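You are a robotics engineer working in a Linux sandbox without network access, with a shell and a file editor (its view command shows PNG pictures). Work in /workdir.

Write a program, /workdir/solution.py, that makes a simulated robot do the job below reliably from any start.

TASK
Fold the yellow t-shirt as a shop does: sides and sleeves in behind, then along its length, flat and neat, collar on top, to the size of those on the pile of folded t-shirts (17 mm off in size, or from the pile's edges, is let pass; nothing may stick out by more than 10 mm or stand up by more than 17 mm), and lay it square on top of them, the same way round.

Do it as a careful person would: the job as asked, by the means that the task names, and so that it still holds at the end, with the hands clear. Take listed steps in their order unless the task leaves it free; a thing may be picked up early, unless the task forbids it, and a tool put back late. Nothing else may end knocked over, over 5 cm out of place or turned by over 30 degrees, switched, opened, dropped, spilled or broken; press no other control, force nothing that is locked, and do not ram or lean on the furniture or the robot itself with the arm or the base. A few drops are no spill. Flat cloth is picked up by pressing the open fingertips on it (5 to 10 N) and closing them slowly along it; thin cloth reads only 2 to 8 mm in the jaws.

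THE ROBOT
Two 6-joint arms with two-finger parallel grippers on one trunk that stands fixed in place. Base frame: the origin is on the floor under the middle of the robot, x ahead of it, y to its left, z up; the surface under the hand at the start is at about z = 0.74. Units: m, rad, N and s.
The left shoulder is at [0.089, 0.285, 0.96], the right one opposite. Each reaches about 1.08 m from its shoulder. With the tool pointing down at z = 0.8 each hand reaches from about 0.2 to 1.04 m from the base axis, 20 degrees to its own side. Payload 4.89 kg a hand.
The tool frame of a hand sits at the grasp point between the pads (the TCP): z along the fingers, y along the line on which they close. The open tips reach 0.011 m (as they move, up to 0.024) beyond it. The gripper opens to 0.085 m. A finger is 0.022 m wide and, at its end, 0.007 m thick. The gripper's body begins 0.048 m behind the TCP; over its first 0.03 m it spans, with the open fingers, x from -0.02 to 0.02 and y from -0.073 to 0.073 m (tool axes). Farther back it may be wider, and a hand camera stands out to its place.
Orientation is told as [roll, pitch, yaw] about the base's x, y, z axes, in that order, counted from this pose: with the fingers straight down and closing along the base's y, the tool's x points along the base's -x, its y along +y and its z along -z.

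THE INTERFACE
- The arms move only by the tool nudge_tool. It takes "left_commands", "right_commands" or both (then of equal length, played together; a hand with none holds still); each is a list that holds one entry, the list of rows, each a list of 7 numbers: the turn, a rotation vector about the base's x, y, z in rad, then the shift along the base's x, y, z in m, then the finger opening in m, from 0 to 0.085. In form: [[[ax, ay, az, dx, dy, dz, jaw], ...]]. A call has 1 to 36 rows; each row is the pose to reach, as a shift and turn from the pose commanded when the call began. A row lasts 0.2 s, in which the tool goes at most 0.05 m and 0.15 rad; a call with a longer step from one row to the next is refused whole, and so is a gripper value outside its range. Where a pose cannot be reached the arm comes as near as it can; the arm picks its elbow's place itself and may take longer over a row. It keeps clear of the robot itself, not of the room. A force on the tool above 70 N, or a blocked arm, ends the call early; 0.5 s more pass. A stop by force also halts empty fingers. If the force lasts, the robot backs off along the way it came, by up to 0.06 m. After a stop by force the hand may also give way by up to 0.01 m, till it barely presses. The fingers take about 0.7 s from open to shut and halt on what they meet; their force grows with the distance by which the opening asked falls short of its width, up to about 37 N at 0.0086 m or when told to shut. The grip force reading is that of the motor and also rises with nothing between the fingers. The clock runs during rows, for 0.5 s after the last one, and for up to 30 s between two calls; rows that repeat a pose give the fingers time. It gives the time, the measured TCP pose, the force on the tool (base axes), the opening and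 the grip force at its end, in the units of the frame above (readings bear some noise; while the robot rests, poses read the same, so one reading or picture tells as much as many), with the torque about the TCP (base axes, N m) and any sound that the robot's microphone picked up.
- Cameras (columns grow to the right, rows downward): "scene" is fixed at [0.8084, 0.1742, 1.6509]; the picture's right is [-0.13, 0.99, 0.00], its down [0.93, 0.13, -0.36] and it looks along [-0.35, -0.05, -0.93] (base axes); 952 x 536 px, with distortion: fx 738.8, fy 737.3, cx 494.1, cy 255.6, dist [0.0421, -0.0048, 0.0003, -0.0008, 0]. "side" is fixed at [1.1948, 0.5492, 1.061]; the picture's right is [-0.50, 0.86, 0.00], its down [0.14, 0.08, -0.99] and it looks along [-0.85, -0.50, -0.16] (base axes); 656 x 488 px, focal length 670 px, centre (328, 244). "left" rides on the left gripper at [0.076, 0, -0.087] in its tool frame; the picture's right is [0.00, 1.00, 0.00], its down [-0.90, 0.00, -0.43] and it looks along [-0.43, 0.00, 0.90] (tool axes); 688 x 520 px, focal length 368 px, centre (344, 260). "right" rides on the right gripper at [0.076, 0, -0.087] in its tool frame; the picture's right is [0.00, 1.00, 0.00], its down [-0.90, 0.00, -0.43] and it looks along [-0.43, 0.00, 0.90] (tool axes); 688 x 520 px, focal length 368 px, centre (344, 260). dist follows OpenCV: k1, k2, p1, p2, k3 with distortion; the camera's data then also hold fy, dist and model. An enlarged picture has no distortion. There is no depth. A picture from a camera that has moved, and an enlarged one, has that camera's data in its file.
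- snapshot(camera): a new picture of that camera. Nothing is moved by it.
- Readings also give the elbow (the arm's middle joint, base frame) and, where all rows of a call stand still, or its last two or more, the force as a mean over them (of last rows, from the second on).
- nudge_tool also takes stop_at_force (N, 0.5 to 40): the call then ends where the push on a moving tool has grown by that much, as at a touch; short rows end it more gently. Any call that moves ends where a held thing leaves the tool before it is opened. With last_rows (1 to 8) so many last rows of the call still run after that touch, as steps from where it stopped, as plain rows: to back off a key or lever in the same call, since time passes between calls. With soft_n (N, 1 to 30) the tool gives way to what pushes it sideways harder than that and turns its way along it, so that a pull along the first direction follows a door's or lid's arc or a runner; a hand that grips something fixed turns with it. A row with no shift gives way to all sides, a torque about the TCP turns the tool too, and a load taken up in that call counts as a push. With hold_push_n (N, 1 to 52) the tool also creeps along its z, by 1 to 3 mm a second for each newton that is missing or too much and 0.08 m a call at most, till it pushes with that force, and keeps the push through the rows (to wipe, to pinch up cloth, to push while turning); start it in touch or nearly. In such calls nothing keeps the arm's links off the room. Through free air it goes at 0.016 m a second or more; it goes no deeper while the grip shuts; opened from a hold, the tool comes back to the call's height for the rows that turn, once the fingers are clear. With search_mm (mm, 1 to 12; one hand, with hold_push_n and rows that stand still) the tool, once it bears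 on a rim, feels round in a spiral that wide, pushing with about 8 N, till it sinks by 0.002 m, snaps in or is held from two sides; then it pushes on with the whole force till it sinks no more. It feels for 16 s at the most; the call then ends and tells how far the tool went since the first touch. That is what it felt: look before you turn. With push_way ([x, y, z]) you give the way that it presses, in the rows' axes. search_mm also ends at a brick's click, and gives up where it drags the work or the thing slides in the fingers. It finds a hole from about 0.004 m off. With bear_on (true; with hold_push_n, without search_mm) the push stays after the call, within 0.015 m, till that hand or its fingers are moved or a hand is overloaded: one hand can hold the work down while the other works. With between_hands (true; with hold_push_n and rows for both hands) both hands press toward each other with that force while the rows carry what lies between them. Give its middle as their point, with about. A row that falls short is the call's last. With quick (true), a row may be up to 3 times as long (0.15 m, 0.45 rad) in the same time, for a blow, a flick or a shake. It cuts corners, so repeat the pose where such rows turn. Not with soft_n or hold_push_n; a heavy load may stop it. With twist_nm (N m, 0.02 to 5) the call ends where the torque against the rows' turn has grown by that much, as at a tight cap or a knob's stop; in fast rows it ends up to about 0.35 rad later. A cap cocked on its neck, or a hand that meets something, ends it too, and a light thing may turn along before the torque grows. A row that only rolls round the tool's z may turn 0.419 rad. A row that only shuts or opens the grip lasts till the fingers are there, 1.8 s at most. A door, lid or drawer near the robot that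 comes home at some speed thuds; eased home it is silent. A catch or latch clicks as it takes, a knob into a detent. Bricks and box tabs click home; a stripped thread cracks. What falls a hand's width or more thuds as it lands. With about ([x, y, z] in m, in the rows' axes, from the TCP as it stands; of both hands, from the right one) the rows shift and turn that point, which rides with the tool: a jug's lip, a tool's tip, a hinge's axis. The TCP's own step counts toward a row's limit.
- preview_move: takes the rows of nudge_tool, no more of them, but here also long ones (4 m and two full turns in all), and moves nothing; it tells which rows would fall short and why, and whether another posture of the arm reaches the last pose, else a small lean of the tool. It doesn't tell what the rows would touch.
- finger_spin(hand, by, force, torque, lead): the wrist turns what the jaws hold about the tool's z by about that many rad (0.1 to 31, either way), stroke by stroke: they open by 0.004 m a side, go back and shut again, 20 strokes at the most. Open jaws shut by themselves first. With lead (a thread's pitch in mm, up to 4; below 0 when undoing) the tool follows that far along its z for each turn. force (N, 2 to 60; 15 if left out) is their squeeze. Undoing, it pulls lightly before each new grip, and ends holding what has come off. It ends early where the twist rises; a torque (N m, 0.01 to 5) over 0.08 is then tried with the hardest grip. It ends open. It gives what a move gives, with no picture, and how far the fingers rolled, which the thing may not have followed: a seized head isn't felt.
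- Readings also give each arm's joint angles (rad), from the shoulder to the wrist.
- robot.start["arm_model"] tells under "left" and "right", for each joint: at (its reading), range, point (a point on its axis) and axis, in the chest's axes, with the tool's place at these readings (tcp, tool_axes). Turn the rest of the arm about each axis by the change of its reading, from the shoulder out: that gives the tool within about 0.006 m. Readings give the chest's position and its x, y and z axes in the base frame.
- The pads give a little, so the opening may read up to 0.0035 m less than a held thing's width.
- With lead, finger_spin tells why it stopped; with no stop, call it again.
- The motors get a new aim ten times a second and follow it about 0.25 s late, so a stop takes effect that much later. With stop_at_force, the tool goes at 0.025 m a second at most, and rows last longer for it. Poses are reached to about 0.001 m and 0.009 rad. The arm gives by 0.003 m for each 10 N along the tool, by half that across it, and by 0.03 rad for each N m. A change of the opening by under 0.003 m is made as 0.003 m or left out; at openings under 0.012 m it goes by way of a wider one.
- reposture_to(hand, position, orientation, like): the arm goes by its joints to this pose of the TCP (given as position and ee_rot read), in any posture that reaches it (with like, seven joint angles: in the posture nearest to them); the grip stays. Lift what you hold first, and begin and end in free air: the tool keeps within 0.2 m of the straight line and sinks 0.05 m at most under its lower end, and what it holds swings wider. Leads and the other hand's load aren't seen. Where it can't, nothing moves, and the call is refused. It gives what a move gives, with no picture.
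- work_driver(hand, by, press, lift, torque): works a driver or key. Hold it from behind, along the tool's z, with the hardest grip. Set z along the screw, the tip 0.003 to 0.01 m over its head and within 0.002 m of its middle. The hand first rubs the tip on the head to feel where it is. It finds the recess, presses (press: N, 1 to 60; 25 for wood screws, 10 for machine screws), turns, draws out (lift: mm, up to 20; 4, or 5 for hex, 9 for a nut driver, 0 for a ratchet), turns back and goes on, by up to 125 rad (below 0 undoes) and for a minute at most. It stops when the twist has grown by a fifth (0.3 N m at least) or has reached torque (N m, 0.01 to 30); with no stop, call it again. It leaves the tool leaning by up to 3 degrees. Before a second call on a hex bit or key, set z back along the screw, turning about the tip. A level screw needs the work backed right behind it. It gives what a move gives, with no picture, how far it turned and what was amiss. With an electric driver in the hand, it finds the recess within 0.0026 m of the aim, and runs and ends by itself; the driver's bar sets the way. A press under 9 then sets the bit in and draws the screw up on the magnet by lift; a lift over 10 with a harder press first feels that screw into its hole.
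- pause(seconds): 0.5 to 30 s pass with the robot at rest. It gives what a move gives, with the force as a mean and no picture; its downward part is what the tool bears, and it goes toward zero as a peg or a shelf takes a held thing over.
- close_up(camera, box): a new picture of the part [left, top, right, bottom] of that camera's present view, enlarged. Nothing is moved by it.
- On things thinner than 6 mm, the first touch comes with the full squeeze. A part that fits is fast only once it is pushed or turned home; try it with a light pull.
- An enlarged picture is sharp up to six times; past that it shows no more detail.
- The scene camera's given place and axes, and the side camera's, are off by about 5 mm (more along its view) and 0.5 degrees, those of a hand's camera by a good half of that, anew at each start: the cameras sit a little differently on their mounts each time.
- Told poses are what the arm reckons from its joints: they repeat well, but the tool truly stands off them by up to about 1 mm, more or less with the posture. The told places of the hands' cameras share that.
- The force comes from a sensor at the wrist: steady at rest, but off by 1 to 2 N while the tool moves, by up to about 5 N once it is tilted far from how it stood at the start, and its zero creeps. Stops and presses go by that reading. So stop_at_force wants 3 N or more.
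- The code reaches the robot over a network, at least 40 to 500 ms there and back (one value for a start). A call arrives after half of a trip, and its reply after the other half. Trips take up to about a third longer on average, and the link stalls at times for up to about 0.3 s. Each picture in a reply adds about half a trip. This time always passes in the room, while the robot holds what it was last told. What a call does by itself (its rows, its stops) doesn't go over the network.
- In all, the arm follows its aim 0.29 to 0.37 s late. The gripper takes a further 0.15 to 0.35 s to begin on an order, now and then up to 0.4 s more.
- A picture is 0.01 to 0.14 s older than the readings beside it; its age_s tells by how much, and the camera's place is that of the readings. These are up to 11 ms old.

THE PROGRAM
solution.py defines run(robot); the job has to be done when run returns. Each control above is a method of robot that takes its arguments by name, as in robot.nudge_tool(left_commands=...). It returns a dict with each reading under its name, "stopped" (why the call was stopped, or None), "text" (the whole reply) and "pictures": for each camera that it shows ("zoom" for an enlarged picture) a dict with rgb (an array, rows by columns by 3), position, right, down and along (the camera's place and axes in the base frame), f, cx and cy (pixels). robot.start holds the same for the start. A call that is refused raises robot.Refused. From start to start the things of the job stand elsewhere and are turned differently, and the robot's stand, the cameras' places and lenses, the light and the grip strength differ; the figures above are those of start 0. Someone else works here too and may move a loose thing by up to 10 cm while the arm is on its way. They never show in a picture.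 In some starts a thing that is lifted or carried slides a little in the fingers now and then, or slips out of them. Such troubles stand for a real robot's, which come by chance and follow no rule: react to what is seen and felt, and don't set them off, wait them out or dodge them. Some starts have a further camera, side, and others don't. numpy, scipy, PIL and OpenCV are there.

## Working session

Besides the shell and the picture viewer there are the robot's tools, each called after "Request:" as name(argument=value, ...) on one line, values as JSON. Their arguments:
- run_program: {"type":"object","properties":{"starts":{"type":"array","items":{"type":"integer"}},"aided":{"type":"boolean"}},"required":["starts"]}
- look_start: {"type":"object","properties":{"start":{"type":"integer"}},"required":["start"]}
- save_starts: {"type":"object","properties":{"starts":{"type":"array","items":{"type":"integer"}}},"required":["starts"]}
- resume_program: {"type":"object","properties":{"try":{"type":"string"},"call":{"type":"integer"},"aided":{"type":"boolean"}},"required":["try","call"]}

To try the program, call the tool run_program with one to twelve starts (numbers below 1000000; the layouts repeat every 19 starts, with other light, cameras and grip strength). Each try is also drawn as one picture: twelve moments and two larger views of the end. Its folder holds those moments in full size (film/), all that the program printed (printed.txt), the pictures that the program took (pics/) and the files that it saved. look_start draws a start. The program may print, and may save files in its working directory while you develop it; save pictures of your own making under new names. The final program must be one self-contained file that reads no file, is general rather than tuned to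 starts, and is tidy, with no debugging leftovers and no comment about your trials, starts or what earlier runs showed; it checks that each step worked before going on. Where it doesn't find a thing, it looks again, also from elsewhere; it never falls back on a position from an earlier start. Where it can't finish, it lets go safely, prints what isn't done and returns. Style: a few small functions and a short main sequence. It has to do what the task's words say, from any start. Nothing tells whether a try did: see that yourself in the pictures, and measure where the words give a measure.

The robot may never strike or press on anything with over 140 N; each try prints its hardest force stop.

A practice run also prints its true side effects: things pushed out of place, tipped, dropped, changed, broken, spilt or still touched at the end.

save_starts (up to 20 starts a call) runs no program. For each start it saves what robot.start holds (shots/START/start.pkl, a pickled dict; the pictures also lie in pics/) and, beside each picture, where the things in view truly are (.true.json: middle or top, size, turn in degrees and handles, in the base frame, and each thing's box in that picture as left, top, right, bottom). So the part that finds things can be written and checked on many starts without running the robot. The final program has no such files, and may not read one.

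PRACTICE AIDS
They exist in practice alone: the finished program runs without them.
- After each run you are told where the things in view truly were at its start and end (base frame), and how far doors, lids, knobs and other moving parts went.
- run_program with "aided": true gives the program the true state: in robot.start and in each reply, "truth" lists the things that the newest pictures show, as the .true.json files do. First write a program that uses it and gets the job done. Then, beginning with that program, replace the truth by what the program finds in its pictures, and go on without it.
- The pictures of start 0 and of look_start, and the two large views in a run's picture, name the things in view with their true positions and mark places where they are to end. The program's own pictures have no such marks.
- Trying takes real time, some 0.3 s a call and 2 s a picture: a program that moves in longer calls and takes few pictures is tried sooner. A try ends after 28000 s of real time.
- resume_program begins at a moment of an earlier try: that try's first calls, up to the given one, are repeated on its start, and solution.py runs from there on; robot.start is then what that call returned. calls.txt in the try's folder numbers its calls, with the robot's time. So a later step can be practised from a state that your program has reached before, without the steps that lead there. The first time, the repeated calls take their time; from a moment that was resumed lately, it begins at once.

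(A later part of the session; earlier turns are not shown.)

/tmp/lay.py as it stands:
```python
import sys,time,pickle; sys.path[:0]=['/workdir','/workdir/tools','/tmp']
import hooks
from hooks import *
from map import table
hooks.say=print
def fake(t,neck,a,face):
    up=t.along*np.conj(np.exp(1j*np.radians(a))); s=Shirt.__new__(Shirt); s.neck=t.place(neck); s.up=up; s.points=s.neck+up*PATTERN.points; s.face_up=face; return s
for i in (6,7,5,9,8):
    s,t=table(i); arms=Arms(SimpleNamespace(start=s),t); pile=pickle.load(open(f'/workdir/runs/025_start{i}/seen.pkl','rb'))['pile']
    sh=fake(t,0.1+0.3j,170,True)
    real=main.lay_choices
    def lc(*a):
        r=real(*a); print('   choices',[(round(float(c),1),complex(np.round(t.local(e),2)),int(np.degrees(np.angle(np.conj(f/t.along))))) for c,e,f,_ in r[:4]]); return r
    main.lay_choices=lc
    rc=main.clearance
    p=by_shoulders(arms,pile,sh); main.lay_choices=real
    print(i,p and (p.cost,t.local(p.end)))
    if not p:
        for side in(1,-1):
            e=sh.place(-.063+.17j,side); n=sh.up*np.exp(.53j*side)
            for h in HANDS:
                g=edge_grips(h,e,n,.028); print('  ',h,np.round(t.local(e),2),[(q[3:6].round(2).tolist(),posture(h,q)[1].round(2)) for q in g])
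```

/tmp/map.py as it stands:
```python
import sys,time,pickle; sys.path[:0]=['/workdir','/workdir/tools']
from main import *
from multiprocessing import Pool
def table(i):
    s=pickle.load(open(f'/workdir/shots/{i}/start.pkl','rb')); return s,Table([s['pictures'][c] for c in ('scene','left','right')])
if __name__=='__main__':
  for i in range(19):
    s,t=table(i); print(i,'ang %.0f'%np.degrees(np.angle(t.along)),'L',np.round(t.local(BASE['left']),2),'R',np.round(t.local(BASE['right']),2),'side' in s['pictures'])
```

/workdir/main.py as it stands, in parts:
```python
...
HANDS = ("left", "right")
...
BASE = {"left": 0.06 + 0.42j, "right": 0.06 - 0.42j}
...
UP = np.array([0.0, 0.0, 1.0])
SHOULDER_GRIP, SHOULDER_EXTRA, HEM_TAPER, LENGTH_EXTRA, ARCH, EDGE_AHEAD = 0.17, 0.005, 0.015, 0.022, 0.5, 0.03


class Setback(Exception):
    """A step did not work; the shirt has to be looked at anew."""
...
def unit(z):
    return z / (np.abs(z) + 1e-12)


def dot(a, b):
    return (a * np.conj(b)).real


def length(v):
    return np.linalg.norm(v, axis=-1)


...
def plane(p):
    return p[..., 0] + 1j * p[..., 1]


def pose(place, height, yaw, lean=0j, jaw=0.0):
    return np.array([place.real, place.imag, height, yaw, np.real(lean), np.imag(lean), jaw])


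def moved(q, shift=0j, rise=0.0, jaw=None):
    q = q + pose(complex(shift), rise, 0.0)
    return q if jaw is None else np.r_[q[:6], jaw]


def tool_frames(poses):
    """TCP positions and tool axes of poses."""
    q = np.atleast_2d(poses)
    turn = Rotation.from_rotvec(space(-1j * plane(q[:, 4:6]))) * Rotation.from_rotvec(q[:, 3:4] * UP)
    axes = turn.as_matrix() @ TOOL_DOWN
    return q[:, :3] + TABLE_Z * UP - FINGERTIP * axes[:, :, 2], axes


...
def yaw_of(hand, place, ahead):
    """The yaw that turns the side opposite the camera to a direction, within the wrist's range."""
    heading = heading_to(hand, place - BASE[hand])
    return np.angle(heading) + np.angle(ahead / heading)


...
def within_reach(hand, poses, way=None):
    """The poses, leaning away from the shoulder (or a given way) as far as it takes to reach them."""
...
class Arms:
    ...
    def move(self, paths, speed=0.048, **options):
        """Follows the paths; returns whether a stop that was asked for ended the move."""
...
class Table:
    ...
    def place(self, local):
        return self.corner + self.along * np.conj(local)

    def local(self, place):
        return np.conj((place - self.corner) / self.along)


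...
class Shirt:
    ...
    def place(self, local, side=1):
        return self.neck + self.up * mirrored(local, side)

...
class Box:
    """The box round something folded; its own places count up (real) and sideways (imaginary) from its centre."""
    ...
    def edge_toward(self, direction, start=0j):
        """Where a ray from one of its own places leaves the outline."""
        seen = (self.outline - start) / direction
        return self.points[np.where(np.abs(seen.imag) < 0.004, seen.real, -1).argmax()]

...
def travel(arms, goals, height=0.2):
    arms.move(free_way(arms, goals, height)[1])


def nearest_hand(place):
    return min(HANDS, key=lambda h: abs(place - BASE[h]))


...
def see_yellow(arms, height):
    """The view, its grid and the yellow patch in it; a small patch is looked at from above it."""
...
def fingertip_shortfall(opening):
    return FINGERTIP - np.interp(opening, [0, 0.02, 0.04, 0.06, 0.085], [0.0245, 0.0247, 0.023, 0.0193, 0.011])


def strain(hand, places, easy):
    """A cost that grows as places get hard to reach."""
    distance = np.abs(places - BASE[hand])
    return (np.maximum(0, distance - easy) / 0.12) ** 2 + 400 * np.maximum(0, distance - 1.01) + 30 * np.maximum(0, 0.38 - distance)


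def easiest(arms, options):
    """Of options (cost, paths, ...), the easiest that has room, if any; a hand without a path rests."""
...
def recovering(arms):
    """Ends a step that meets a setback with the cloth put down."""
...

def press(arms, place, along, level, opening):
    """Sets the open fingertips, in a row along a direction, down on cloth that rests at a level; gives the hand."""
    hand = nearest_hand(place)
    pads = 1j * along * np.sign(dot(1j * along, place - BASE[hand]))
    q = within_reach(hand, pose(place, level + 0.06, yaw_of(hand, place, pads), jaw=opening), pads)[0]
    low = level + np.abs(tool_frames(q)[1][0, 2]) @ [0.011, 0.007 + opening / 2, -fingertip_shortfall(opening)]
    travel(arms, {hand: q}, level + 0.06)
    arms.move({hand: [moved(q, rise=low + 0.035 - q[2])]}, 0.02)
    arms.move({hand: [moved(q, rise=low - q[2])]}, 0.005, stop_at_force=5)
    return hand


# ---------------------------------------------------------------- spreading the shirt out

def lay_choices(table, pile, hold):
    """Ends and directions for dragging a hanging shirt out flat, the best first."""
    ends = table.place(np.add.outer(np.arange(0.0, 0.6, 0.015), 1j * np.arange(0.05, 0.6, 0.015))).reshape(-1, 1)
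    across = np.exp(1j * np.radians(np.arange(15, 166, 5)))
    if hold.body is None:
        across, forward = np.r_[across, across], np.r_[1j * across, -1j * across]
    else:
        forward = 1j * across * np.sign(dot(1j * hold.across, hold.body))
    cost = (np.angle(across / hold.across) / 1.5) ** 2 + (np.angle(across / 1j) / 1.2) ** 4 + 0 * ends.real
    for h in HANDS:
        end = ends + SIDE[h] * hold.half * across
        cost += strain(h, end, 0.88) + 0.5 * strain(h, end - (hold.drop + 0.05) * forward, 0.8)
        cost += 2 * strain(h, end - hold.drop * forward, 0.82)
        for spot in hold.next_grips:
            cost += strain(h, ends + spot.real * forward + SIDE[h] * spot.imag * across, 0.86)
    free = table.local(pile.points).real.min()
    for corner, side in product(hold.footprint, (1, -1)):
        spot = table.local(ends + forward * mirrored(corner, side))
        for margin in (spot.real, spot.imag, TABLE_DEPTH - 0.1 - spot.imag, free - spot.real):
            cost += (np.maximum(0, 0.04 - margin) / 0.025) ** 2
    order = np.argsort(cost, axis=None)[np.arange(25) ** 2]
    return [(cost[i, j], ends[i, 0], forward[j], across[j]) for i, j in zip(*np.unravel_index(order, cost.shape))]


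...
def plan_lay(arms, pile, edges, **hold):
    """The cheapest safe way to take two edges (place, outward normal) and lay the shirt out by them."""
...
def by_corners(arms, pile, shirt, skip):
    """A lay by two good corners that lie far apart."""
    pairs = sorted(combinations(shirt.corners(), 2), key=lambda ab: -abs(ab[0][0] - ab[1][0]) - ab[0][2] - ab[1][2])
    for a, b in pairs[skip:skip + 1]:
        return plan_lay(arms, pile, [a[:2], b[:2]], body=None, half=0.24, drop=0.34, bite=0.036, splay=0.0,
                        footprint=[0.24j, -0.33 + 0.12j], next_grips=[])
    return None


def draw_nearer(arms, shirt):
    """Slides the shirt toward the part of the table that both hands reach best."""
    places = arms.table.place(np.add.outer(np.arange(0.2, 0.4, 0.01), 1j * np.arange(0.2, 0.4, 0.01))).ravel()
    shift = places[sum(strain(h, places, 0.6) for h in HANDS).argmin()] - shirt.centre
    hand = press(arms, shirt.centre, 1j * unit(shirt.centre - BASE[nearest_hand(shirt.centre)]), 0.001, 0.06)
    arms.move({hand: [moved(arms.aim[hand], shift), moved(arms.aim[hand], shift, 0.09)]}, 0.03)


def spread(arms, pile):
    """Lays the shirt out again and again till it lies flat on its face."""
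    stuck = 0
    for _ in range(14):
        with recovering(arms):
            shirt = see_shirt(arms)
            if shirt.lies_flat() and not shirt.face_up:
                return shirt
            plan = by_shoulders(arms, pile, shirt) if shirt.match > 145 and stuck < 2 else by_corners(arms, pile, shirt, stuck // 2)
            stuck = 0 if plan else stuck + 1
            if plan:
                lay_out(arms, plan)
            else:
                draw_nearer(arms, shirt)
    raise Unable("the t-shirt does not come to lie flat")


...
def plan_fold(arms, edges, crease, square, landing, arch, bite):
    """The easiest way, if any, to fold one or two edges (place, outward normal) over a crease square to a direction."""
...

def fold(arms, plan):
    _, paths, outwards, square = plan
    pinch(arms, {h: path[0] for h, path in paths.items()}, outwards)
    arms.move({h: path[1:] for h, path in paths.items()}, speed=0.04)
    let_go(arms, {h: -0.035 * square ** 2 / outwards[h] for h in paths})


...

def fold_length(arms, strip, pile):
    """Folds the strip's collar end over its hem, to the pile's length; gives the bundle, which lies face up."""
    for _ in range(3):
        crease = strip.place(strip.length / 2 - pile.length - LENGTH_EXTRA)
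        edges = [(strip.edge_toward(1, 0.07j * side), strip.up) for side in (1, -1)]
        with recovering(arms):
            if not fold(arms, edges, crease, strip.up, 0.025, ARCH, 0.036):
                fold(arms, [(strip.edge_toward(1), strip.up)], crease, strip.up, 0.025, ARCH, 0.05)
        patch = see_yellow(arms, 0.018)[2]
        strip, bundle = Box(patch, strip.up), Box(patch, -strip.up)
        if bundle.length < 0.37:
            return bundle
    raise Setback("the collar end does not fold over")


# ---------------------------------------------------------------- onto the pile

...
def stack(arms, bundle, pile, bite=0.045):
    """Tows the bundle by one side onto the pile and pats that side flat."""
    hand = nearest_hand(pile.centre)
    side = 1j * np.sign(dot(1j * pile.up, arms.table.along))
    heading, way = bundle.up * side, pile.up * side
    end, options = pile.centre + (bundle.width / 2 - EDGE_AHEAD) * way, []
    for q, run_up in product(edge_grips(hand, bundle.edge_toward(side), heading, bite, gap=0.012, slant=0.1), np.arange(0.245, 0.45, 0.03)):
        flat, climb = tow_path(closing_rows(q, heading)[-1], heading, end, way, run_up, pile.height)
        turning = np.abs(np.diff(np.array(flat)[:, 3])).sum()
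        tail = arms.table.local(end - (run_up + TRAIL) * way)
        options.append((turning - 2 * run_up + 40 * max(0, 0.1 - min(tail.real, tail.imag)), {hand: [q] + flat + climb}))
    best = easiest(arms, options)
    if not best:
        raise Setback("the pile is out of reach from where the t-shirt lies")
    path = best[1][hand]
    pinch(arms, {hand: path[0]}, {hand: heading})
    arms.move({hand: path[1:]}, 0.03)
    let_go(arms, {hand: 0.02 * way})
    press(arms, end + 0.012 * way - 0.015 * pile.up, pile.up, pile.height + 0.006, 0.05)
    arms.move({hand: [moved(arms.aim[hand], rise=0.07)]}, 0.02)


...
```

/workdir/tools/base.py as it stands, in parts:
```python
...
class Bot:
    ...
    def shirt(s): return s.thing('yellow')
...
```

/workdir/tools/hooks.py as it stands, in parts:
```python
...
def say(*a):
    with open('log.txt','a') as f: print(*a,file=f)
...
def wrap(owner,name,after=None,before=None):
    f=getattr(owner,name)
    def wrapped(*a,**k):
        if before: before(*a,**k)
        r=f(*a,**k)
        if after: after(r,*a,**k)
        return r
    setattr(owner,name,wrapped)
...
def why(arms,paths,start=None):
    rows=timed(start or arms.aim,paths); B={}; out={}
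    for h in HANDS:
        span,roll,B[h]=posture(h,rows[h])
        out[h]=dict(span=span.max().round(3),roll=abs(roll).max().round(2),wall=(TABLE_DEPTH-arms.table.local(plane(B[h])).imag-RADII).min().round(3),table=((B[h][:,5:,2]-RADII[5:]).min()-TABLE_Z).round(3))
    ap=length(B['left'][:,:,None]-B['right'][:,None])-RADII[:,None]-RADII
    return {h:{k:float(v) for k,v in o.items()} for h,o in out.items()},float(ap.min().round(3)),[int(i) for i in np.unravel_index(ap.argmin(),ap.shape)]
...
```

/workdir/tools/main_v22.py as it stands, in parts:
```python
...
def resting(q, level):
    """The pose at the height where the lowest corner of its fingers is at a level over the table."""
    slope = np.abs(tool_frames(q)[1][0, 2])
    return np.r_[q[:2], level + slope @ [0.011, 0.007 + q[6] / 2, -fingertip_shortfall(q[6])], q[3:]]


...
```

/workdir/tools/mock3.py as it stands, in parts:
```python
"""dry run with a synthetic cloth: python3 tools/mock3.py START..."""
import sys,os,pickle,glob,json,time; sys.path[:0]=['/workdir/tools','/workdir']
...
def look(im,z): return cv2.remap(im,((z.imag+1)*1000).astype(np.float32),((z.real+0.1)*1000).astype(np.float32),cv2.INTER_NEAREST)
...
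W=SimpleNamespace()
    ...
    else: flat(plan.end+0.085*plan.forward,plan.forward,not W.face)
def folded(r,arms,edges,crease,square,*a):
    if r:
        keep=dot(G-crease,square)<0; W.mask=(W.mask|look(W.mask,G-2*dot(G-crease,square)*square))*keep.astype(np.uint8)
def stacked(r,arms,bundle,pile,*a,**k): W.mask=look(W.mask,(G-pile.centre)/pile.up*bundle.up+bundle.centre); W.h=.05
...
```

```bash
cd /workdir; cat >> /tmp/lay.py <<'EOF'
    if not p:
        n=[0]
        def room(paths,start=None):
            n[0]+=1
            if n[0]%12==1 and n[0]<150 : print('     ',why(arms,paths,start),{h:(start[h][3].round(2),paths[h][-1][3].round(2)) for h in HANDS})
            return -1
        arms.room=room
        edges=[(sh.place(-.063+.17j,side),sh.up*np.exp(.53j*side)) for side in (1,-1)]
        plan_lay(arms, pile, edges, body=-sh.up, half=.175, drop=0.35, bite=0.028, splay=0.53,footprint=[z + 0.085 for z in (0.05j, CUFF_TOP, HEM_CORNER)],next_grips=[])
    break
EOF
cd /tmp && python3 /tmp/lay.py | cut -c1-330
```

```text
   choices [(2.9, (0.24+0.42j), 120), (2.9, (0.24+0.41j), 120), (2.9, (0.24+0.42j), 124), (2.9, (0.26+0.42j), 120)]
   choices [(0.0, (0.48+0.26j), -24), (0.1, (0.48+0.27j), -24), (0.1, (0.48+0.26j), -29), (0.2, (0.45+0.24j), -35)]
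6 None
   left (0.19+0.46j) [([-0.87, 0.04, 0.03], array([0.15])), ([-4.01, 0.04, 0.03], array([-2.99]))]
   right (0.19+0.46j) [([-0.87, 0.04, 0.03], array([-0.51])), ([2.28, 0.04, 0.03], array([2.63]))]
   left (0.13+0.12j) [([-1.93, 0.05, -0.02], array([-1.14])), ([1.22, 0.05, -0.02], array([2.]))]
   right (0.13+0.12j) [([1.22, 0.05, -0.02], array([0.65])), ([-1.93, 0.05, -0.02], array([-2.49]))]
      ({'left': {'span': 0.64, 'roll': 1.14, 'wall': 0.394, 'table': 0.074}, 'right': {'span': 0.769, 'roll': 2.07, 'wall': -0.057, 'table': 0.065}}, 0.066, [11, 8, 21]) {'left': (np.float64(-1.93), np.float64(-0.09)), 'right': (np.float64(-0.87), np.float64(-2.18))}
      ({'left': {'span': 0.641, 'roll': 1.14, 'wall': 0.344, 'table': 0.074}, 'right': {'span': 0.771, 'roll': 1.99, 'wall': -0.073, 'table': 0.065}}, 0.01, [12, 8, 21]) {'left': (np.float64(-1.93), np.float64(0.08)), 'right': (np.float64(-0.87), np.float64(-2.0))}
      ({'left': {'span': 0.656, 'roll': 1.14, 'wall': 0.321, 'table': 0.074}, 'right': {'span': 0.727, 'roll': 1.95, 'wall': -0.066, 'table': 0.065}}, -0.04, [12, 8, 21]) {'left': (np.float64(-1.93), np.float64(0.17)), 'right': (np.float64(-0.87), np.float64(-1.91))}
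      ({'left': {'span': 0.647, 'roll': 1.14, 'wall': 0.344, 'table': 0.074}, 'right': {'span': 0.797, 'roll': 1.99, 'wall': -0.08, 'table': 0.067}}, 0.028, [12, 8, 21]) {'left': (np.float64(-1.93), np.float64(0.08)), 'right': (np.float64(-0.87), np.float64(-2.0))}
      ({'left': {'span': 0.71, 'roll': 1.14, 'wall': 0.27, 'table': 0.074}, 'right': {'span': 0.777, 'roll': 1.86, 'wall': -0.06, 'table': 0.065}}, -0.056, [13, 8, 21]) {'left': (np.float64(-1.93), np.float64(0.43)), 'right': (np.float64(-0.87), np.float64(-1.65))}
      ({'left': {'span': 0.779, 'roll': 1.25, 'wall': 0.194, 'table': 0.074}, 'right': {'span': 0.715, 'roll': 1.77, 'wall': -0.09, 'table': 0.065}}, -0.098, [12, 8, 21]) {'left': (np.float64(-1.93), np.float64(0.52)), 'right': (np.float64(-0.87), np.float64(-1.56))}
      ({'left': {'span': 0.754, 'roll': 1.14, 'wall': 0.225, 'table': 0.074}, 'right': {'span': 0.793, 'roll': 1.81, 'wall': -0.099, 'table': 0.065}}, -0.071, [14, 7, 21]) {'left': (np.float64(-1.93), np.float64(0.43)), 'right': (np.float64(-0.87), np.float64(-1.65))}
      ({'left': {'span': 0.658, 'roll': 1.14, 'wall': 0.313, 'table': 0.074}, 'right': {'span': 0.692, 'roll': 1.96, 'wall': -0.076, 'table': 0.065}}, -0.059, [12, 7, 21]) {'left': (np.float64(-1.93), np.float64(0.08)), 'right': (np.float64(-0.87), np.float64(-2.0))}
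      ({'left': {'span': 0.728, 'roll': 1.14, 'wall': 0.475, 'table': 0.074}, 'right': {'span': 0.781, 'roll': 2.19, 'wall': -0.017, 'table': 0.065}}, 0.162, [0, 10, 9]) {'left': (np.float64(-1.93), np.float64(-0.27)), 'right': (np.float64(-0.87), np.float64(-2.35))}
```

```bash
cd /workdir; python3 - <<'EOF'
s=open('main.py').read()
s=s.replace('''        cost += strain(h, end, 0.88) + 0.5 * strain(h, end - (hold.drop + 0.05) * forward, 0.8)
        cost += 2 * strain(h, end - hold.drop * forward, 0.82)
''','''        begin = end - (hold.drop + 0.05) * forward
        cost += strain(h, end, 0.88) + 0.5 * strain(h, begin, 0.8) + 2 * strain(h, end - hold.drop * forward, 0.82)
        cost += (np.maximum(0, np.maximum(table.local(begin).imag, table.local(end).imag) - 0.54 + 0.15 * hold.splay) / 0.03) ** 2
''')
s=s.replace('''            with recovering(arms):
                any(fold(arms, some, crease + 0.004 * square, square, 0.016, 0.8, 0.028) for some in (edges, edges[:1]))
''','''            with recovering(arms):
                plans = (plan_fold(arms, some, crease + 0.004 * square, square, 0.016, 0.8, SIDE_BITE) for some in (edges, edges[:1]))
                fold(arms, next(filter(None, plans), None))
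''')
s=s.replace('''def fold(arms, plan):
    _, paths''','''def fold(arms, plan):
    if not plan:
        raise Setback("a fold is out of reach")
    _, paths''')
a=s.index("def fold_length("); b=s.index("# ---------------------------------------------------------------- onto the pile")
s=s[:a]+'''def plan_length_fold(arms, centre, up, shoulders, crease):
    """A two-handed fold of a strip that lies, or were to lie, at a centre and with its collar a given way."""
    return plan_fold(arms, [(centre + up * z, up) for z in shoulders], centre + up * crease, up, 0.025, ARCH, 0.036)


def fold_length(arms, strip, pile):
    """Folds the strip's collar end over its hem, to the pile's length; gives the bundle, which lies face up."""
    table = arms.table
    for _ in range(4):
        shoulders = [(strip.edge_toward(1, 0.074j * side) - strip.centre) / strip.up for side in (1, -1)]
        crease = strip.length / 2 - pile.length - LENGTH_EXTRA
        with recovering(arms):
            plan = plan_length_fold(arms, strip.centre, strip.up, shoulders, crease)
            if plan and not FORCE_SLIDE:
                fold(arms, plan)
            else:
                FORCE_SLIDE.clear()
                spots = [(table.place(0.25 + 1j * v), table.along * np.exp(1j * a) * np.sign(dot(strip.up, table.along)))
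                         for v in (0.14, 0.19, 0.24) for a in np.radians([-20, -10, 0, 10, 20])]
                spots.sort(key=lambda spot: abs(spot[0] - strip.centre) + 0.2 * abs(spot[1] - strip.up))
                for centre, up in spots:
                    if all(plan_length_fold(arms, centre + 0.015 * off * up, up, shoulders, crease) for off in (1j, -1j)):
                        slide(arms, strip.place(-0.02), strip.up, centre - 0.02 * up, np.angle(up / strip.up), 0.004)
                        strip.up = up
                        break
        patch = see_yellow(arms, 0.018)[2]
        strip, bundle = Box(patch, strip.up), Box(patch, -strip.up)
        if bundle.length < 0.37:
            return bundle
    raise Setback("the collar end does not fold over")


'''+s[b:]
a=s.index("def press("); b=s.index("# ---------------------------------------------------------------- spreading")
s=s[:a]+'''def resting(hand, place, pads, level, opening):
    """The pose in which both open fingertips rest on a level, leaning along their pads as far as it takes."""
    q = within_reach(hand, pose(place, level + 0.02, yaw_of(hand, place, pads), jaw=opening), pads * np.sign(dot(pads, place - BASE[hand])))[0]
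    q[2] = level + np.abs(tool_frames(q)[1][0, 2]) @ [0.011, 0.007 + opening / 2, -fingertip_shortfall(opening)]
    return q


def press(arms, hand, q, force=5):
    """Lowers the open fingertips on cloth, down to a pose or till they bear on it."""
    travel(arms, {hand: moved(q, rise=0.06)}, q[2] + 0.06)
    arms.move({hand: [moved(q, rise=0.025), q]}, [0.02, 0.005], stop_at_force=force)


def pat(arms, place, along, level, opening):
    """Presses cloth flat with the open fingertips in a row along a direction."""
    hand = nearest_hand(place)
    press(arms, hand, resting(hand, place, 1j * along * np.sign(dot(1j * along, place - BASE[hand])), level, opening))
    arms.move({hand: [moved(arms.aim[hand], rise=0.07)]}, 0.02)


def slide(arms, place, along, goal, turn, level):
    """Slides flat cloth under the open fingertips, in a row about along a direction, to a goal and turns it."""
    options = []
    for hand, twist in product(HANDS, np.arange(8) * np.pi / 4):
        steps = np.linspace(0, 1, 3 + int(abs(turn) / 0.3))
        path = [resting(hand, place + t * (goal - place), 1j * along * np.exp(1j * (twist + t * turn)), level, 0.08) for t in steps]
        if np.abs(np.diff(np.array(path)[:, 3])).max() < 1:
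            options.append((abs(np.sin(twist)) + 3 * length(np.array(path)[:, 4:6]).max(), {hand: path}))
    best = easiest(arms, options)
    if not best:
        raise Setback("the t-shirt is out of reach")
    (hand, path), = best[1].items()
    press(arms, hand, moved(path[0], rise=-0.004), 3)
    arms.move({hand: [moved(q, rise=arms.aim[hand][2] - path[0][2]) for q in path[1:]]}, SLIDE_SPEED, hold_push_n=SLIDE_PUSH)
    arms.move({hand: [moved(arms.aim[hand], rise=0.08)]}, 0.02)


'''+s[b:]
s=s.replace('''    shift = places[sum(strain(h, places, 0.6) for h in HANDS).argmin()] - shirt.centre
    hand = press(arms, shirt.centre, 1j * unit(shirt.centre - BASE[nearest_hand(shirt.centre)]), 0.001, 0.06)
    arms.move({hand: [moved(arms.aim[hand], shift), moved(arms.aim[hand], shift, 0.09)]}, 0.03)
''','''    slide(arms, shirt.centre, shirt.up, places[sum(strain(h, places, 0.6) for h in HANDS).argmin()], 0.0, 0.004)
''')
s=s.replace("0.17, 0.005, 0.015, 0.022, 0.5, 0.03\n","0.17, 0.006, 0.012, 0.033, 0.5, 0.03\nSIDE_BITE, FIRST_BITE, SLIDE_SPEED, SLIDE_PUSH, FORCE_SLIDE = 0.028, 0.036, 0.025, 4, []\n")
s=s.replace("drop=0.34, bite=0.036,","drop=0.34, bite=FIRST_BITE,")
s=s.replace('''    press(arms, end + 0.012 * way - 0.015 * pile.up, pile.up, pile.height + 0.006, 0.05)
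    arms.move({hand: [moved(arms.aim[hand], rise=0.07)]}, 0.02)
''','''    pat(arms, end + 0.012 * way - 0.015 * pile.up, pile.up, pile.height + 0.006, 0.05)
''')
open('main.py','w').write(s)
s=open('tools/mock3.py').read()
s=s.replace('''def folded(r,arms,edges,crease,square,*a):
    if r:
''','''def planned(r,arms,edges,crease,square,*a): W.crease=crease
def slid(r,arms,place,along,goal,turn,level): W.mask=look(W.mask,(G-goal)*np.exp(-1j*turn)+place); say('   SLIDE',np.round(arms.table.local(place),2),np.round(arms.table.local(goal),2),round(turn,2))
wrap(main,'plan_fold',planned); wrap(main,'slide',slid)
def folded(r,arms,plan):
    crease,square=W.crease,plan[3]
    if len(plan[1])==1 and not W.__dict__.pop('half',0): W.half=1; W.mask=W.mask*((dot(G-crease,square)<0)|(abs(G-plane(list(plan[1].values())[0][0]))>0.17)).astype(np.uint8)
    else:
''')
open('tools/mock3.py','w').write(s)
EOF
python3 tools/mock3.py 6 7 5 9 8 2>&1 | grep "=====\|PRINT\|NO\|Error\|RESULT\|PLAN\|SLIDE\|PINCH\|File" | sed 's/grips.*//' | cut -c1-200
```

```text
===== 6 clock 193.0 cpu 6
   PLAN cost 0.06 end (0.18+0.29j) forward 170 
   PINCH {'left': ((0.338+0.05j), 'lean 0.05'), 'right': ((0.293+0.266j), 'lean 0.05')}
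   PLAN cost 0.22 end (0.18+0.29j) forward 170 
   PINCH {'left': ((0.453+0.188j), 'lean 0.05'), 'right': ((0.302+0.481j), 'lean 0.05')}
   PLAN cost 6.14 end (0.345+0.38j) forward 70 
   PINCH {'left': ((0.137+0.13j), 'lean 0.05'), 'right': ((0.194+0.455j), 'lean 0.05')}
   PINCH {'right': ((0.521+0.244j), 'lean 0.05'), 'left': ((0.372+0.035j), 'lean 0.05')}
   PINCH {'right': ((0.122+0.388j), 'lean 0.05'), 'left': ((0.103+0.133j), 'lean 0.05')}
   PINCH {'left': ((0.437+0.41j), 'lean 0.59'), 'right': ((0.298+0.458j), 'lean 0.65')}
   PINCH {'right': ((0.171+0.124j), 'lean 0.10')}
   RESULT off (up,side) mm (0.4-1.3j) turn -0.1 misfit 16
   PRINT misfit 0.015918060048749443
===== 7 clock 202.5 cpu 6
   PLAN cost 0.51 end (0.135+0.29j) forward 170 
   PINCH {'left': ((0.396+0.088j), 'lean 0.06'), 'right': ((0.228+0.222j), 'lean 0.06')}
   PLAN cost 0.29 end (0.165+0.29j) forward 165 
   PINCH {'left': ((0.409+0.188j), 'lean 0.05'), 'right': ((0.257+0.481j), 'lean 0.05')}
   PLAN cost 9.13 end (0.465+0.26j) forward -10 
   PINCH {'left': ((0.107+0.135j), 'lean 0.05'), 'right': ((0.193+0.454j), 'lean 0.05')}
   PINCH {'left': ((0.361+0.063j), 'lean 0.05'), 'right': ((0.131+0.172j), 'lean 0.05')}
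   NO OPTION of 48
   PINCH {'right': ((0.435+0.48j), 'lean 0.05')}
   PINCH {'right': ((0.181+0.456j), 'lean 0.05')}
   PINCH {'left': ((0.509+0.18j), 'lean 0.21'), 'right': ((0.534+0.319j), 'lean 0.45')}
   PINCH {'right': ((0.187+0.385j), 'lean 0.10')}
   RESULT off (up,side) mm (0.4-0.5j) turn -0.0 misfit 16
   PRINT misfit 0.01629747450789239
===== 5 clock 289.1 cpu 12
   PLAN cost 1.18 end (0.105+0.305j) forward 165 
   PINCH {'left': ((0.445+0.156j), 'lean 0.41'), 'right': ((0.312+0.331j), 'lean 0.06')}
   PLAN cost 1.21 end (0.135+0.29j) forward 160 
   PINCH {'left': ((0.369+0.178j), 'lean 0.29'), 'right': ((0.243+0.485j), 'lean 0.05')}
   SLIDE (0.25+0.25j) (0.21+0.2j) 0.0
   SLIDE (0.21+0.2j) (0.21+0.2j) 0.0
   PLAN cost 0.01 end (0.135+0.275j) forward 160 
   PINCH {'left': ((0.041+0.01j), 'lean 0.05'), 'right': ((0.203+0.454j), 'lean 0.05')}
   PLAN cost 0.82 end (0.135+0.29j) forward 160 
   PINCH {'left': ((0.386+0.126j), 'lean 0.14'), 'right': ((0.289+0.442j), 'lean 0.05')}
   SLIDE (0.25+0.25j) (0.21+0.2j) 0.0
   SLIDE (0.21+0.2j) (0.21+0.2j) 0.0
   PLAN cost 0.01 end (0.135+0.275j) forward 160 
   PINCH {'left': ((0.041+0.011j), 'lean 0.05'), 'right': ((0.203+0.454j), 'lean 0.05')}
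   PLAN cost 0.82 end (0.135+0.29j) forward 160 
   PINCH {'left': ((0.386+0.126j), 'lean 0.14'), 'right': ((0.289+0.442j), 'lean 0.05')}
   SLIDE (0.25+0.25j) (0.21+0.2j) 0.0
   SLIDE (0.21+0.2j) (0.21+0.2j) 0.0
   PLAN cost 0.01 end (0.135+0.275j) forward 160 
   PINCH {'left': ((0.042+0.01j), 'lean 0.05'), 'right': ((0.203+0.453j), 'lean 0.05')}
   PLAN cost 0.82 end (0.135+0.29j) forward 160 
   PINCH {'left': ((0.386+0.126j), 'lean 0.14'), 'right': ((0.289+0.442j), 'lean 0.05')}
   PRINT Not done: the t-shirt does not come to lie flat
===== 9 clock 292.7 cpu 12
   PLAN cost 18.10 end (0.135+0.26j) forward 160 
   PINCH {'left': ((0.421+0.19j), 'lean 0.68'), 'right': ((0.255+0.327j), 'lean 0.05')}
   PLAN cost 1.74 end (0.135+0.305j) forward 155 
   PINCH {'left': ((0.385+0.111j), 'lean 0.27'), 'right': ((0.289+0.427j), 'lean 0.05')}
   SLIDE (0.25+0.25j) (0.2+0.2j) 0.0
   SLIDE (0.2+0.2j) (0.2+0.2j) 0.0
   PLAN cost 0.19 end (0.18+0.335j) forward 145 
   PINCH {'left': ((0.017+0.026j), 'lean 0.05'), 'right': ((0.442+0.245j), 'lean 0.05')}
   PLAN cost 1.72 end (0.135+0.305j) forward 155 
   PINCH {'left': ((0.384+0.126j), 'lean 0.29'), 'right': ((0.371+0.456j), 'lean 0.05')}
   SLIDE (0.25+0.25j) (0.2+0.2j) 0.0
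   SLIDE (0.2+0.2j) (0.2+0.2j) 0.0
   PLAN cost 0.19 end (0.18+0.335j) forward 145 
   PINCH {'left': ((0.016+0.026j), 'lean 0.05'), 'right': ((0.442+0.245j), 'lean 0.05')}
   PLAN cost 1.72 end (0.135+0.305j) forward 155 
   PINCH {'left': ((0.384+0.126j), 'lean 0.29'), 'right': ((0.371+0.456j), 'lean 0.05')}
   SLIDE (0.25+0.25j) (0.2+0.2j) 0.0
   SLIDE (0.2+0.2j) (0.2+0.2j) 0.0
   PLAN cost 0.19 end (0.18+0.335j) forward 145 
   PINCH {'left': ((0.017+0.026j), 'lean 0.05'), 'right': ((0.442+0.245j), 'lean 0.05')}
   PLAN cost 1.72 end (0.135+0.305j) forward 155 
   PINCH {'left': ((0.384+0.126j), 'lean 0.29'), 'right': ((0.371+0.456j), 'lean 0.05')}
   PRINT Not done: the t-shirt does not come to lie flat
===== 8 clock 286.3 cpu 15
   PLAN cost 1.41 end (0.135+0.29j) forward 155 
   PINCH {'left': ((0.349+0.163j), 'lean 0.54'), 'right': ((0.327+0.379j), 'lean 0.05')}
   PLAN cost 2.72 end (0.135+0.32j) forward 150 
   PINCH {'left': ((0.372+0.12j), 'lean 0.39'), 'right': ((0.302+0.443j), 'lean 0.05')}
   SLIDE (0.24+0.26j) (0.2+0.2j) 0.0
   SLIDE (0.2+0.2j) (0.2+0.2j) 0.0
   PLAN cost 0.33 end (0.135+0.29j) forward 155 
   PINCH {'left': ((0.302-0.023j), 'lean 0.05'), 'right': ((0.238+0.45j), 'lean 0.05')}
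   PLAN cost 2.72 end (0.135+0.32j) forward 150 
   PINCH {'left': ((0.372+0.12j), 'lean 0.39'), 'right': ((0.302+0.443j), 'lean 0.05')}
   SLIDE (0.24+0.26j) (0.2+0.2j) 0.0
   SLIDE (0.2+0.2j) (0.2+0.2j) 0.0
   PLAN cost 0.33 end (0.135+0.29j) forward 155 
   PINCH {'left': ((0.302-0.023j), 'lean 0.05'), 'right': ((0.238+0.45j), 'lean 0.05')}
   PLAN cost 2.72 end (0.135+0.32j) forward 150 
   PINCH {'left': ((0.372+0.12j), 'lean 0.39'), 'right': ((0.302+0.443j), 'lean 0.05')}
   SLIDE (0.24+0.26j) (0.2+0.2j) 0.0
   SLIDE (0.2+0.2j) (0.2+0.2j) 0.0
   PLAN cost 0.33 end (0.135+0.29j) forward 155 
   PINCH {'left': ((0.302-0.023j), 'lean 0.05'), 'right': ((0.238+0.45j), 'lean 0.05')}
   PLAN cost 2.72 end (0.135+0.32j) forward 150 
   PINCH {'left': ((0.372+0.12j), 'lean 0.39'), 'right': ((0.302+0.443j), 'lean 0.05')}
   PRINT Not done: the t-shirt does not come to lie flat
```

```bash
cd /workdir; python3 - <<'EOF'
s=open('main.py').read()
s=s.replace("30 * np.maximum(0, 0.38 - distance)","30 * np.maximum(0, 0.27 - distance)")
open('main.py','w').write(s)
s=open('/tmp/lay.py').read()
s=s.replace("    break\n","").replace("n[0]%12==1 and n[0]<150","n[0]%4==1 and n[0]<24").replace("sh=fake(t,0.1+0.3j,170,True)","sh=fake(t,0.06+0.31j,165,True)").replace("n[0]+=1","n[0]+=start['left'][1]>start['right'][1]").replace("if n[0]%4","if start['left'][1]>start['right'][1] and n[0]%4")
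open('/tmp/lay.py','w').write(s)
EOF
cd /tmp && python3 /tmp/lay.py | sed 's/np.float64//g' | cut -c1-330
```

```text
   choices [(3.3, (0.27+0.41j), 110), (3.4, (0.28+0.41j), 110), (3.5, (0.26+0.41j), 110), (3.5, (0.27+0.39j), 115)]
   choices [(0.4, (0.5+0.29j), 0), (0.6, (0.48+0.29j), 0), (0.7, (0.46+0.29j), 0), (0.9, (0.48+0.29j), 20)]
6 ((1.0238659334838316), np.complex128(0.495+0.27499999999999997j))
   choices [(3.9, (0.26+0.39j), 115), (4.0, (0.27+0.39j), 110), (4.2, (0.24+0.39j), 115), (4.2, (0.15+0.29j), 160)]
   choices [(1.2, (0.45+0.29j), 0), (1.3, (0.44+0.29j), 0), (1.5, (0.44+0.27j), -5), (1.8, (0.45+0.26j), -5)]
7 ((1.5031194979538987), np.complex128(0.43500000000000005+0.27499999999999997j))
   choices [(4.9, (0.14+0.3j), 155), (5.1, (0.15+0.3j), 155), (5.1, (0.15+0.32j), 150), (5.4, (0.16+0.3j), 155)]
   choices [(2.8, (0.39+0.26j), -5), (3.1, (0.38+0.26j), -5), (4.0, (0.38+0.26j), 0), (4.2, (0.36+0.27j), 0)]
5 ((18.58423988091708), np.complex128(0.44999999999999996+0.21499999999999997j))
   choices [(6.4, (0.14+0.32j), 150), (6.5, (0.14+0.3j), 155), (6.9, (0.15+0.3j), 155), (7.0, (0.16+0.32j), 150)]
   choices [(8.1, (0.36+0.23j), -9), (8.2, (0.38+0.23j), -9), (8.5, (0.39+0.21j), -15), (9.4, (0.4+0.21j), -15)]
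9 None
   left (0.16+0.46j) []
   right (0.16+0.46j) [([-0.78, 0.04, 0.04], array([0.25])), ([-3.92, 0.04, 0.04], array([-2.9]))]
   left (0.08+0.13j) [([-1.84, 0.05, -0.01], array([-0.73])), ([1.3, 0.05, -0.01], array([2.41]))]
   right (0.08+0.13j) [([-1.84, 0.05, -0.01], array([-1.42])), ([1.3, 0.05, -0.01], array([1.72]))]
      ({'left': {'span': 0.797, 'roll': 0.73, 'wall': 0.487, 'table': 0.073}, 'right': {'span': 0.668, 'roll': 1.96, 'wall': 0.062, 'table': 0.065}}, -0.078, [9, 8, 21]) {'left': ((-1.84), (-0.53)), 'right': ((-0.78), (-2.61))}
      ({'left': {'span': 0.797, 'roll': 0.73, 'wall': 0.487, 'table': 0.071}, 'right': {'span': 0.682, 'roll': 1.97, 'wall': 0.06, 'table': 0.065}}, -0.066, [10, 8, 21]) {'left': ((-1.84), (-0.53)), 'right': ((-0.78), (-2.61))}
      ({'left': {'span': 0.797, 'roll': 0.73, 'wall': 0.487, 'table': 0.067}, 'right': {'span': 0.668, 'roll': 2.02, 'wall': 0.055, 'table': 0.065}}, -0.054, [11, 7, 21]) {'left': ((-1.84), (-0.62)), 'right': ((-0.78), (-2.7))}
      ({'left': {'span': 0.797, 'roll': 0.73, 'wall': 0.487, 'table': 0.072}, 'right': {'span': 0.688, 'roll': 1.99, 'wall': 0.071, 'table': 0.065}}, -0.05, [10, 8, 21]) {'left': ((-1.84), (-0.53)), 'right': ((-0.78), (-2.61))}
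      ({'left': {'span': 0.797, 'roll': 0.73, 'wall': 0.487, 'table': 0.071}, 'right': {'span': 0.676, 'roll': 1.94, 'wall': 0.05, 'table': 0.065}}, -0.079, [9, 8, 21]) {'left': ((-1.84), (-0.53)), 'right': ((-0.78), (-2.61))}
      ({'left': {'span': 0.797, 'roll': 0.73, 'wall': 0.487, 'table': 0.045}, 'right': {'span': 0.678, 'roll': 2.09, 'wall': 0.047, 'table': 0.065}}, -0.001, [10, 11, 21]) {'left': ((-1.84), (-0.7)), 'right': ((-0.78), (-2.79))}
   choices [(7.5, (0.14+0.32j), 150), (7.9, (0.12+0.3j), 155), (8.0, (0.14+0.3j), 150), (8.4, (0.14+0.34j), 150)]
   choices [(12.4, (0.38+0.2j), -15), (12.6, (0.38+0.2j), -20), (13.3, (0.39+0.2j), -20), (13.9, (0.39+0.2j), -24)]
8 None
   left (0.16+0.46j) []
   right (0.16+0.46j) [([-0.78, 0.04, 0.04], array([0.14])), ([-3.92, 0.04, 0.04], array([-3.]))]
   left (0.08+0.13j) [([-1.84, 0.05, -0.01], array([-0.79])), ([1.3, 0.05, -0.01], array([2.36]))]
   right (0.08+0.13j) [([-1.84, 0.05, -0.01], array([-1.52])), ([1.3, 0.05, -0.01], array([1.62]))]
      ({'left': {'span': 0.797, 'roll': 0.79, 'wall': 0.487, 'table': 0.065}, 'right': {'span': 0.713, 'roll': 2.0, 'wall': 0.055, 'table': 0.065}}, -0.026, [10, 8, 21]) {'left': ((-1.84), (-0.53)), 'right': ((-0.78), (-2.61))}
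      ({'left': {'span': 0.797, 'roll': 0.79, 'wall': 0.487, 'table': 0.048}, 'right': {'span': 0.712, 'roll': 2.06, 'wall': 0.048, 'table': 0.065}}, 0.012, [11, 7, 21]) {'left': ((-1.84), (-0.62)), 'right': ((-0.78), (-2.7))}
      ({'left': {'span': 0.797, 'roll': 0.79, 'wall': 0.487, 'table': 0.072}, 'right': {'span': 0.72, 'roll': 1.96, 'wall': 0.069, 'table': 0.065}}, -0.043, [10, 8, 21]) {'left': ((-1.84), (-0.44)), 'right': ((-0.78), (-2.52))}
      ({'left': {'span': 0.797, 'roll': 0.79, 'wall': 0.487, 'table': 0.059}, 'right': {'span': 0.742, 'roll': 2.05, 'wall': 0.076, 'table': 0.065}}, 0.028, [10, 8, 21]) {'left': ((-1.84), (-0.53)), 'right': ((-0.78), (-2.61))}
      ({'left': {'span': 0.797, 'roll': 0.79, 'wall': 0.487, 'table': 0.072}, 'right': {'span': 0.755, 'roll': 1.93, 'wall': 0.051, 'table': 0.065}}, -0.036, [9, 8, 21]) {'left': ((-1.84), (-0.36)), 'right': ((-0.78), (-2.44))}
      ({'left': {'span': 0.797, 'roll': 0.79, 'wall': 0.487, 'table': 0.04}, 'right': {'span': 0.725, 'roll': 2.07, 'wall': 0.046, 'table': 0.065}}, 0.028, [11, 11, 21]) {'left': ((-1.84), (-0.62)), 'right': ((-0.78), (-2.7))}
```

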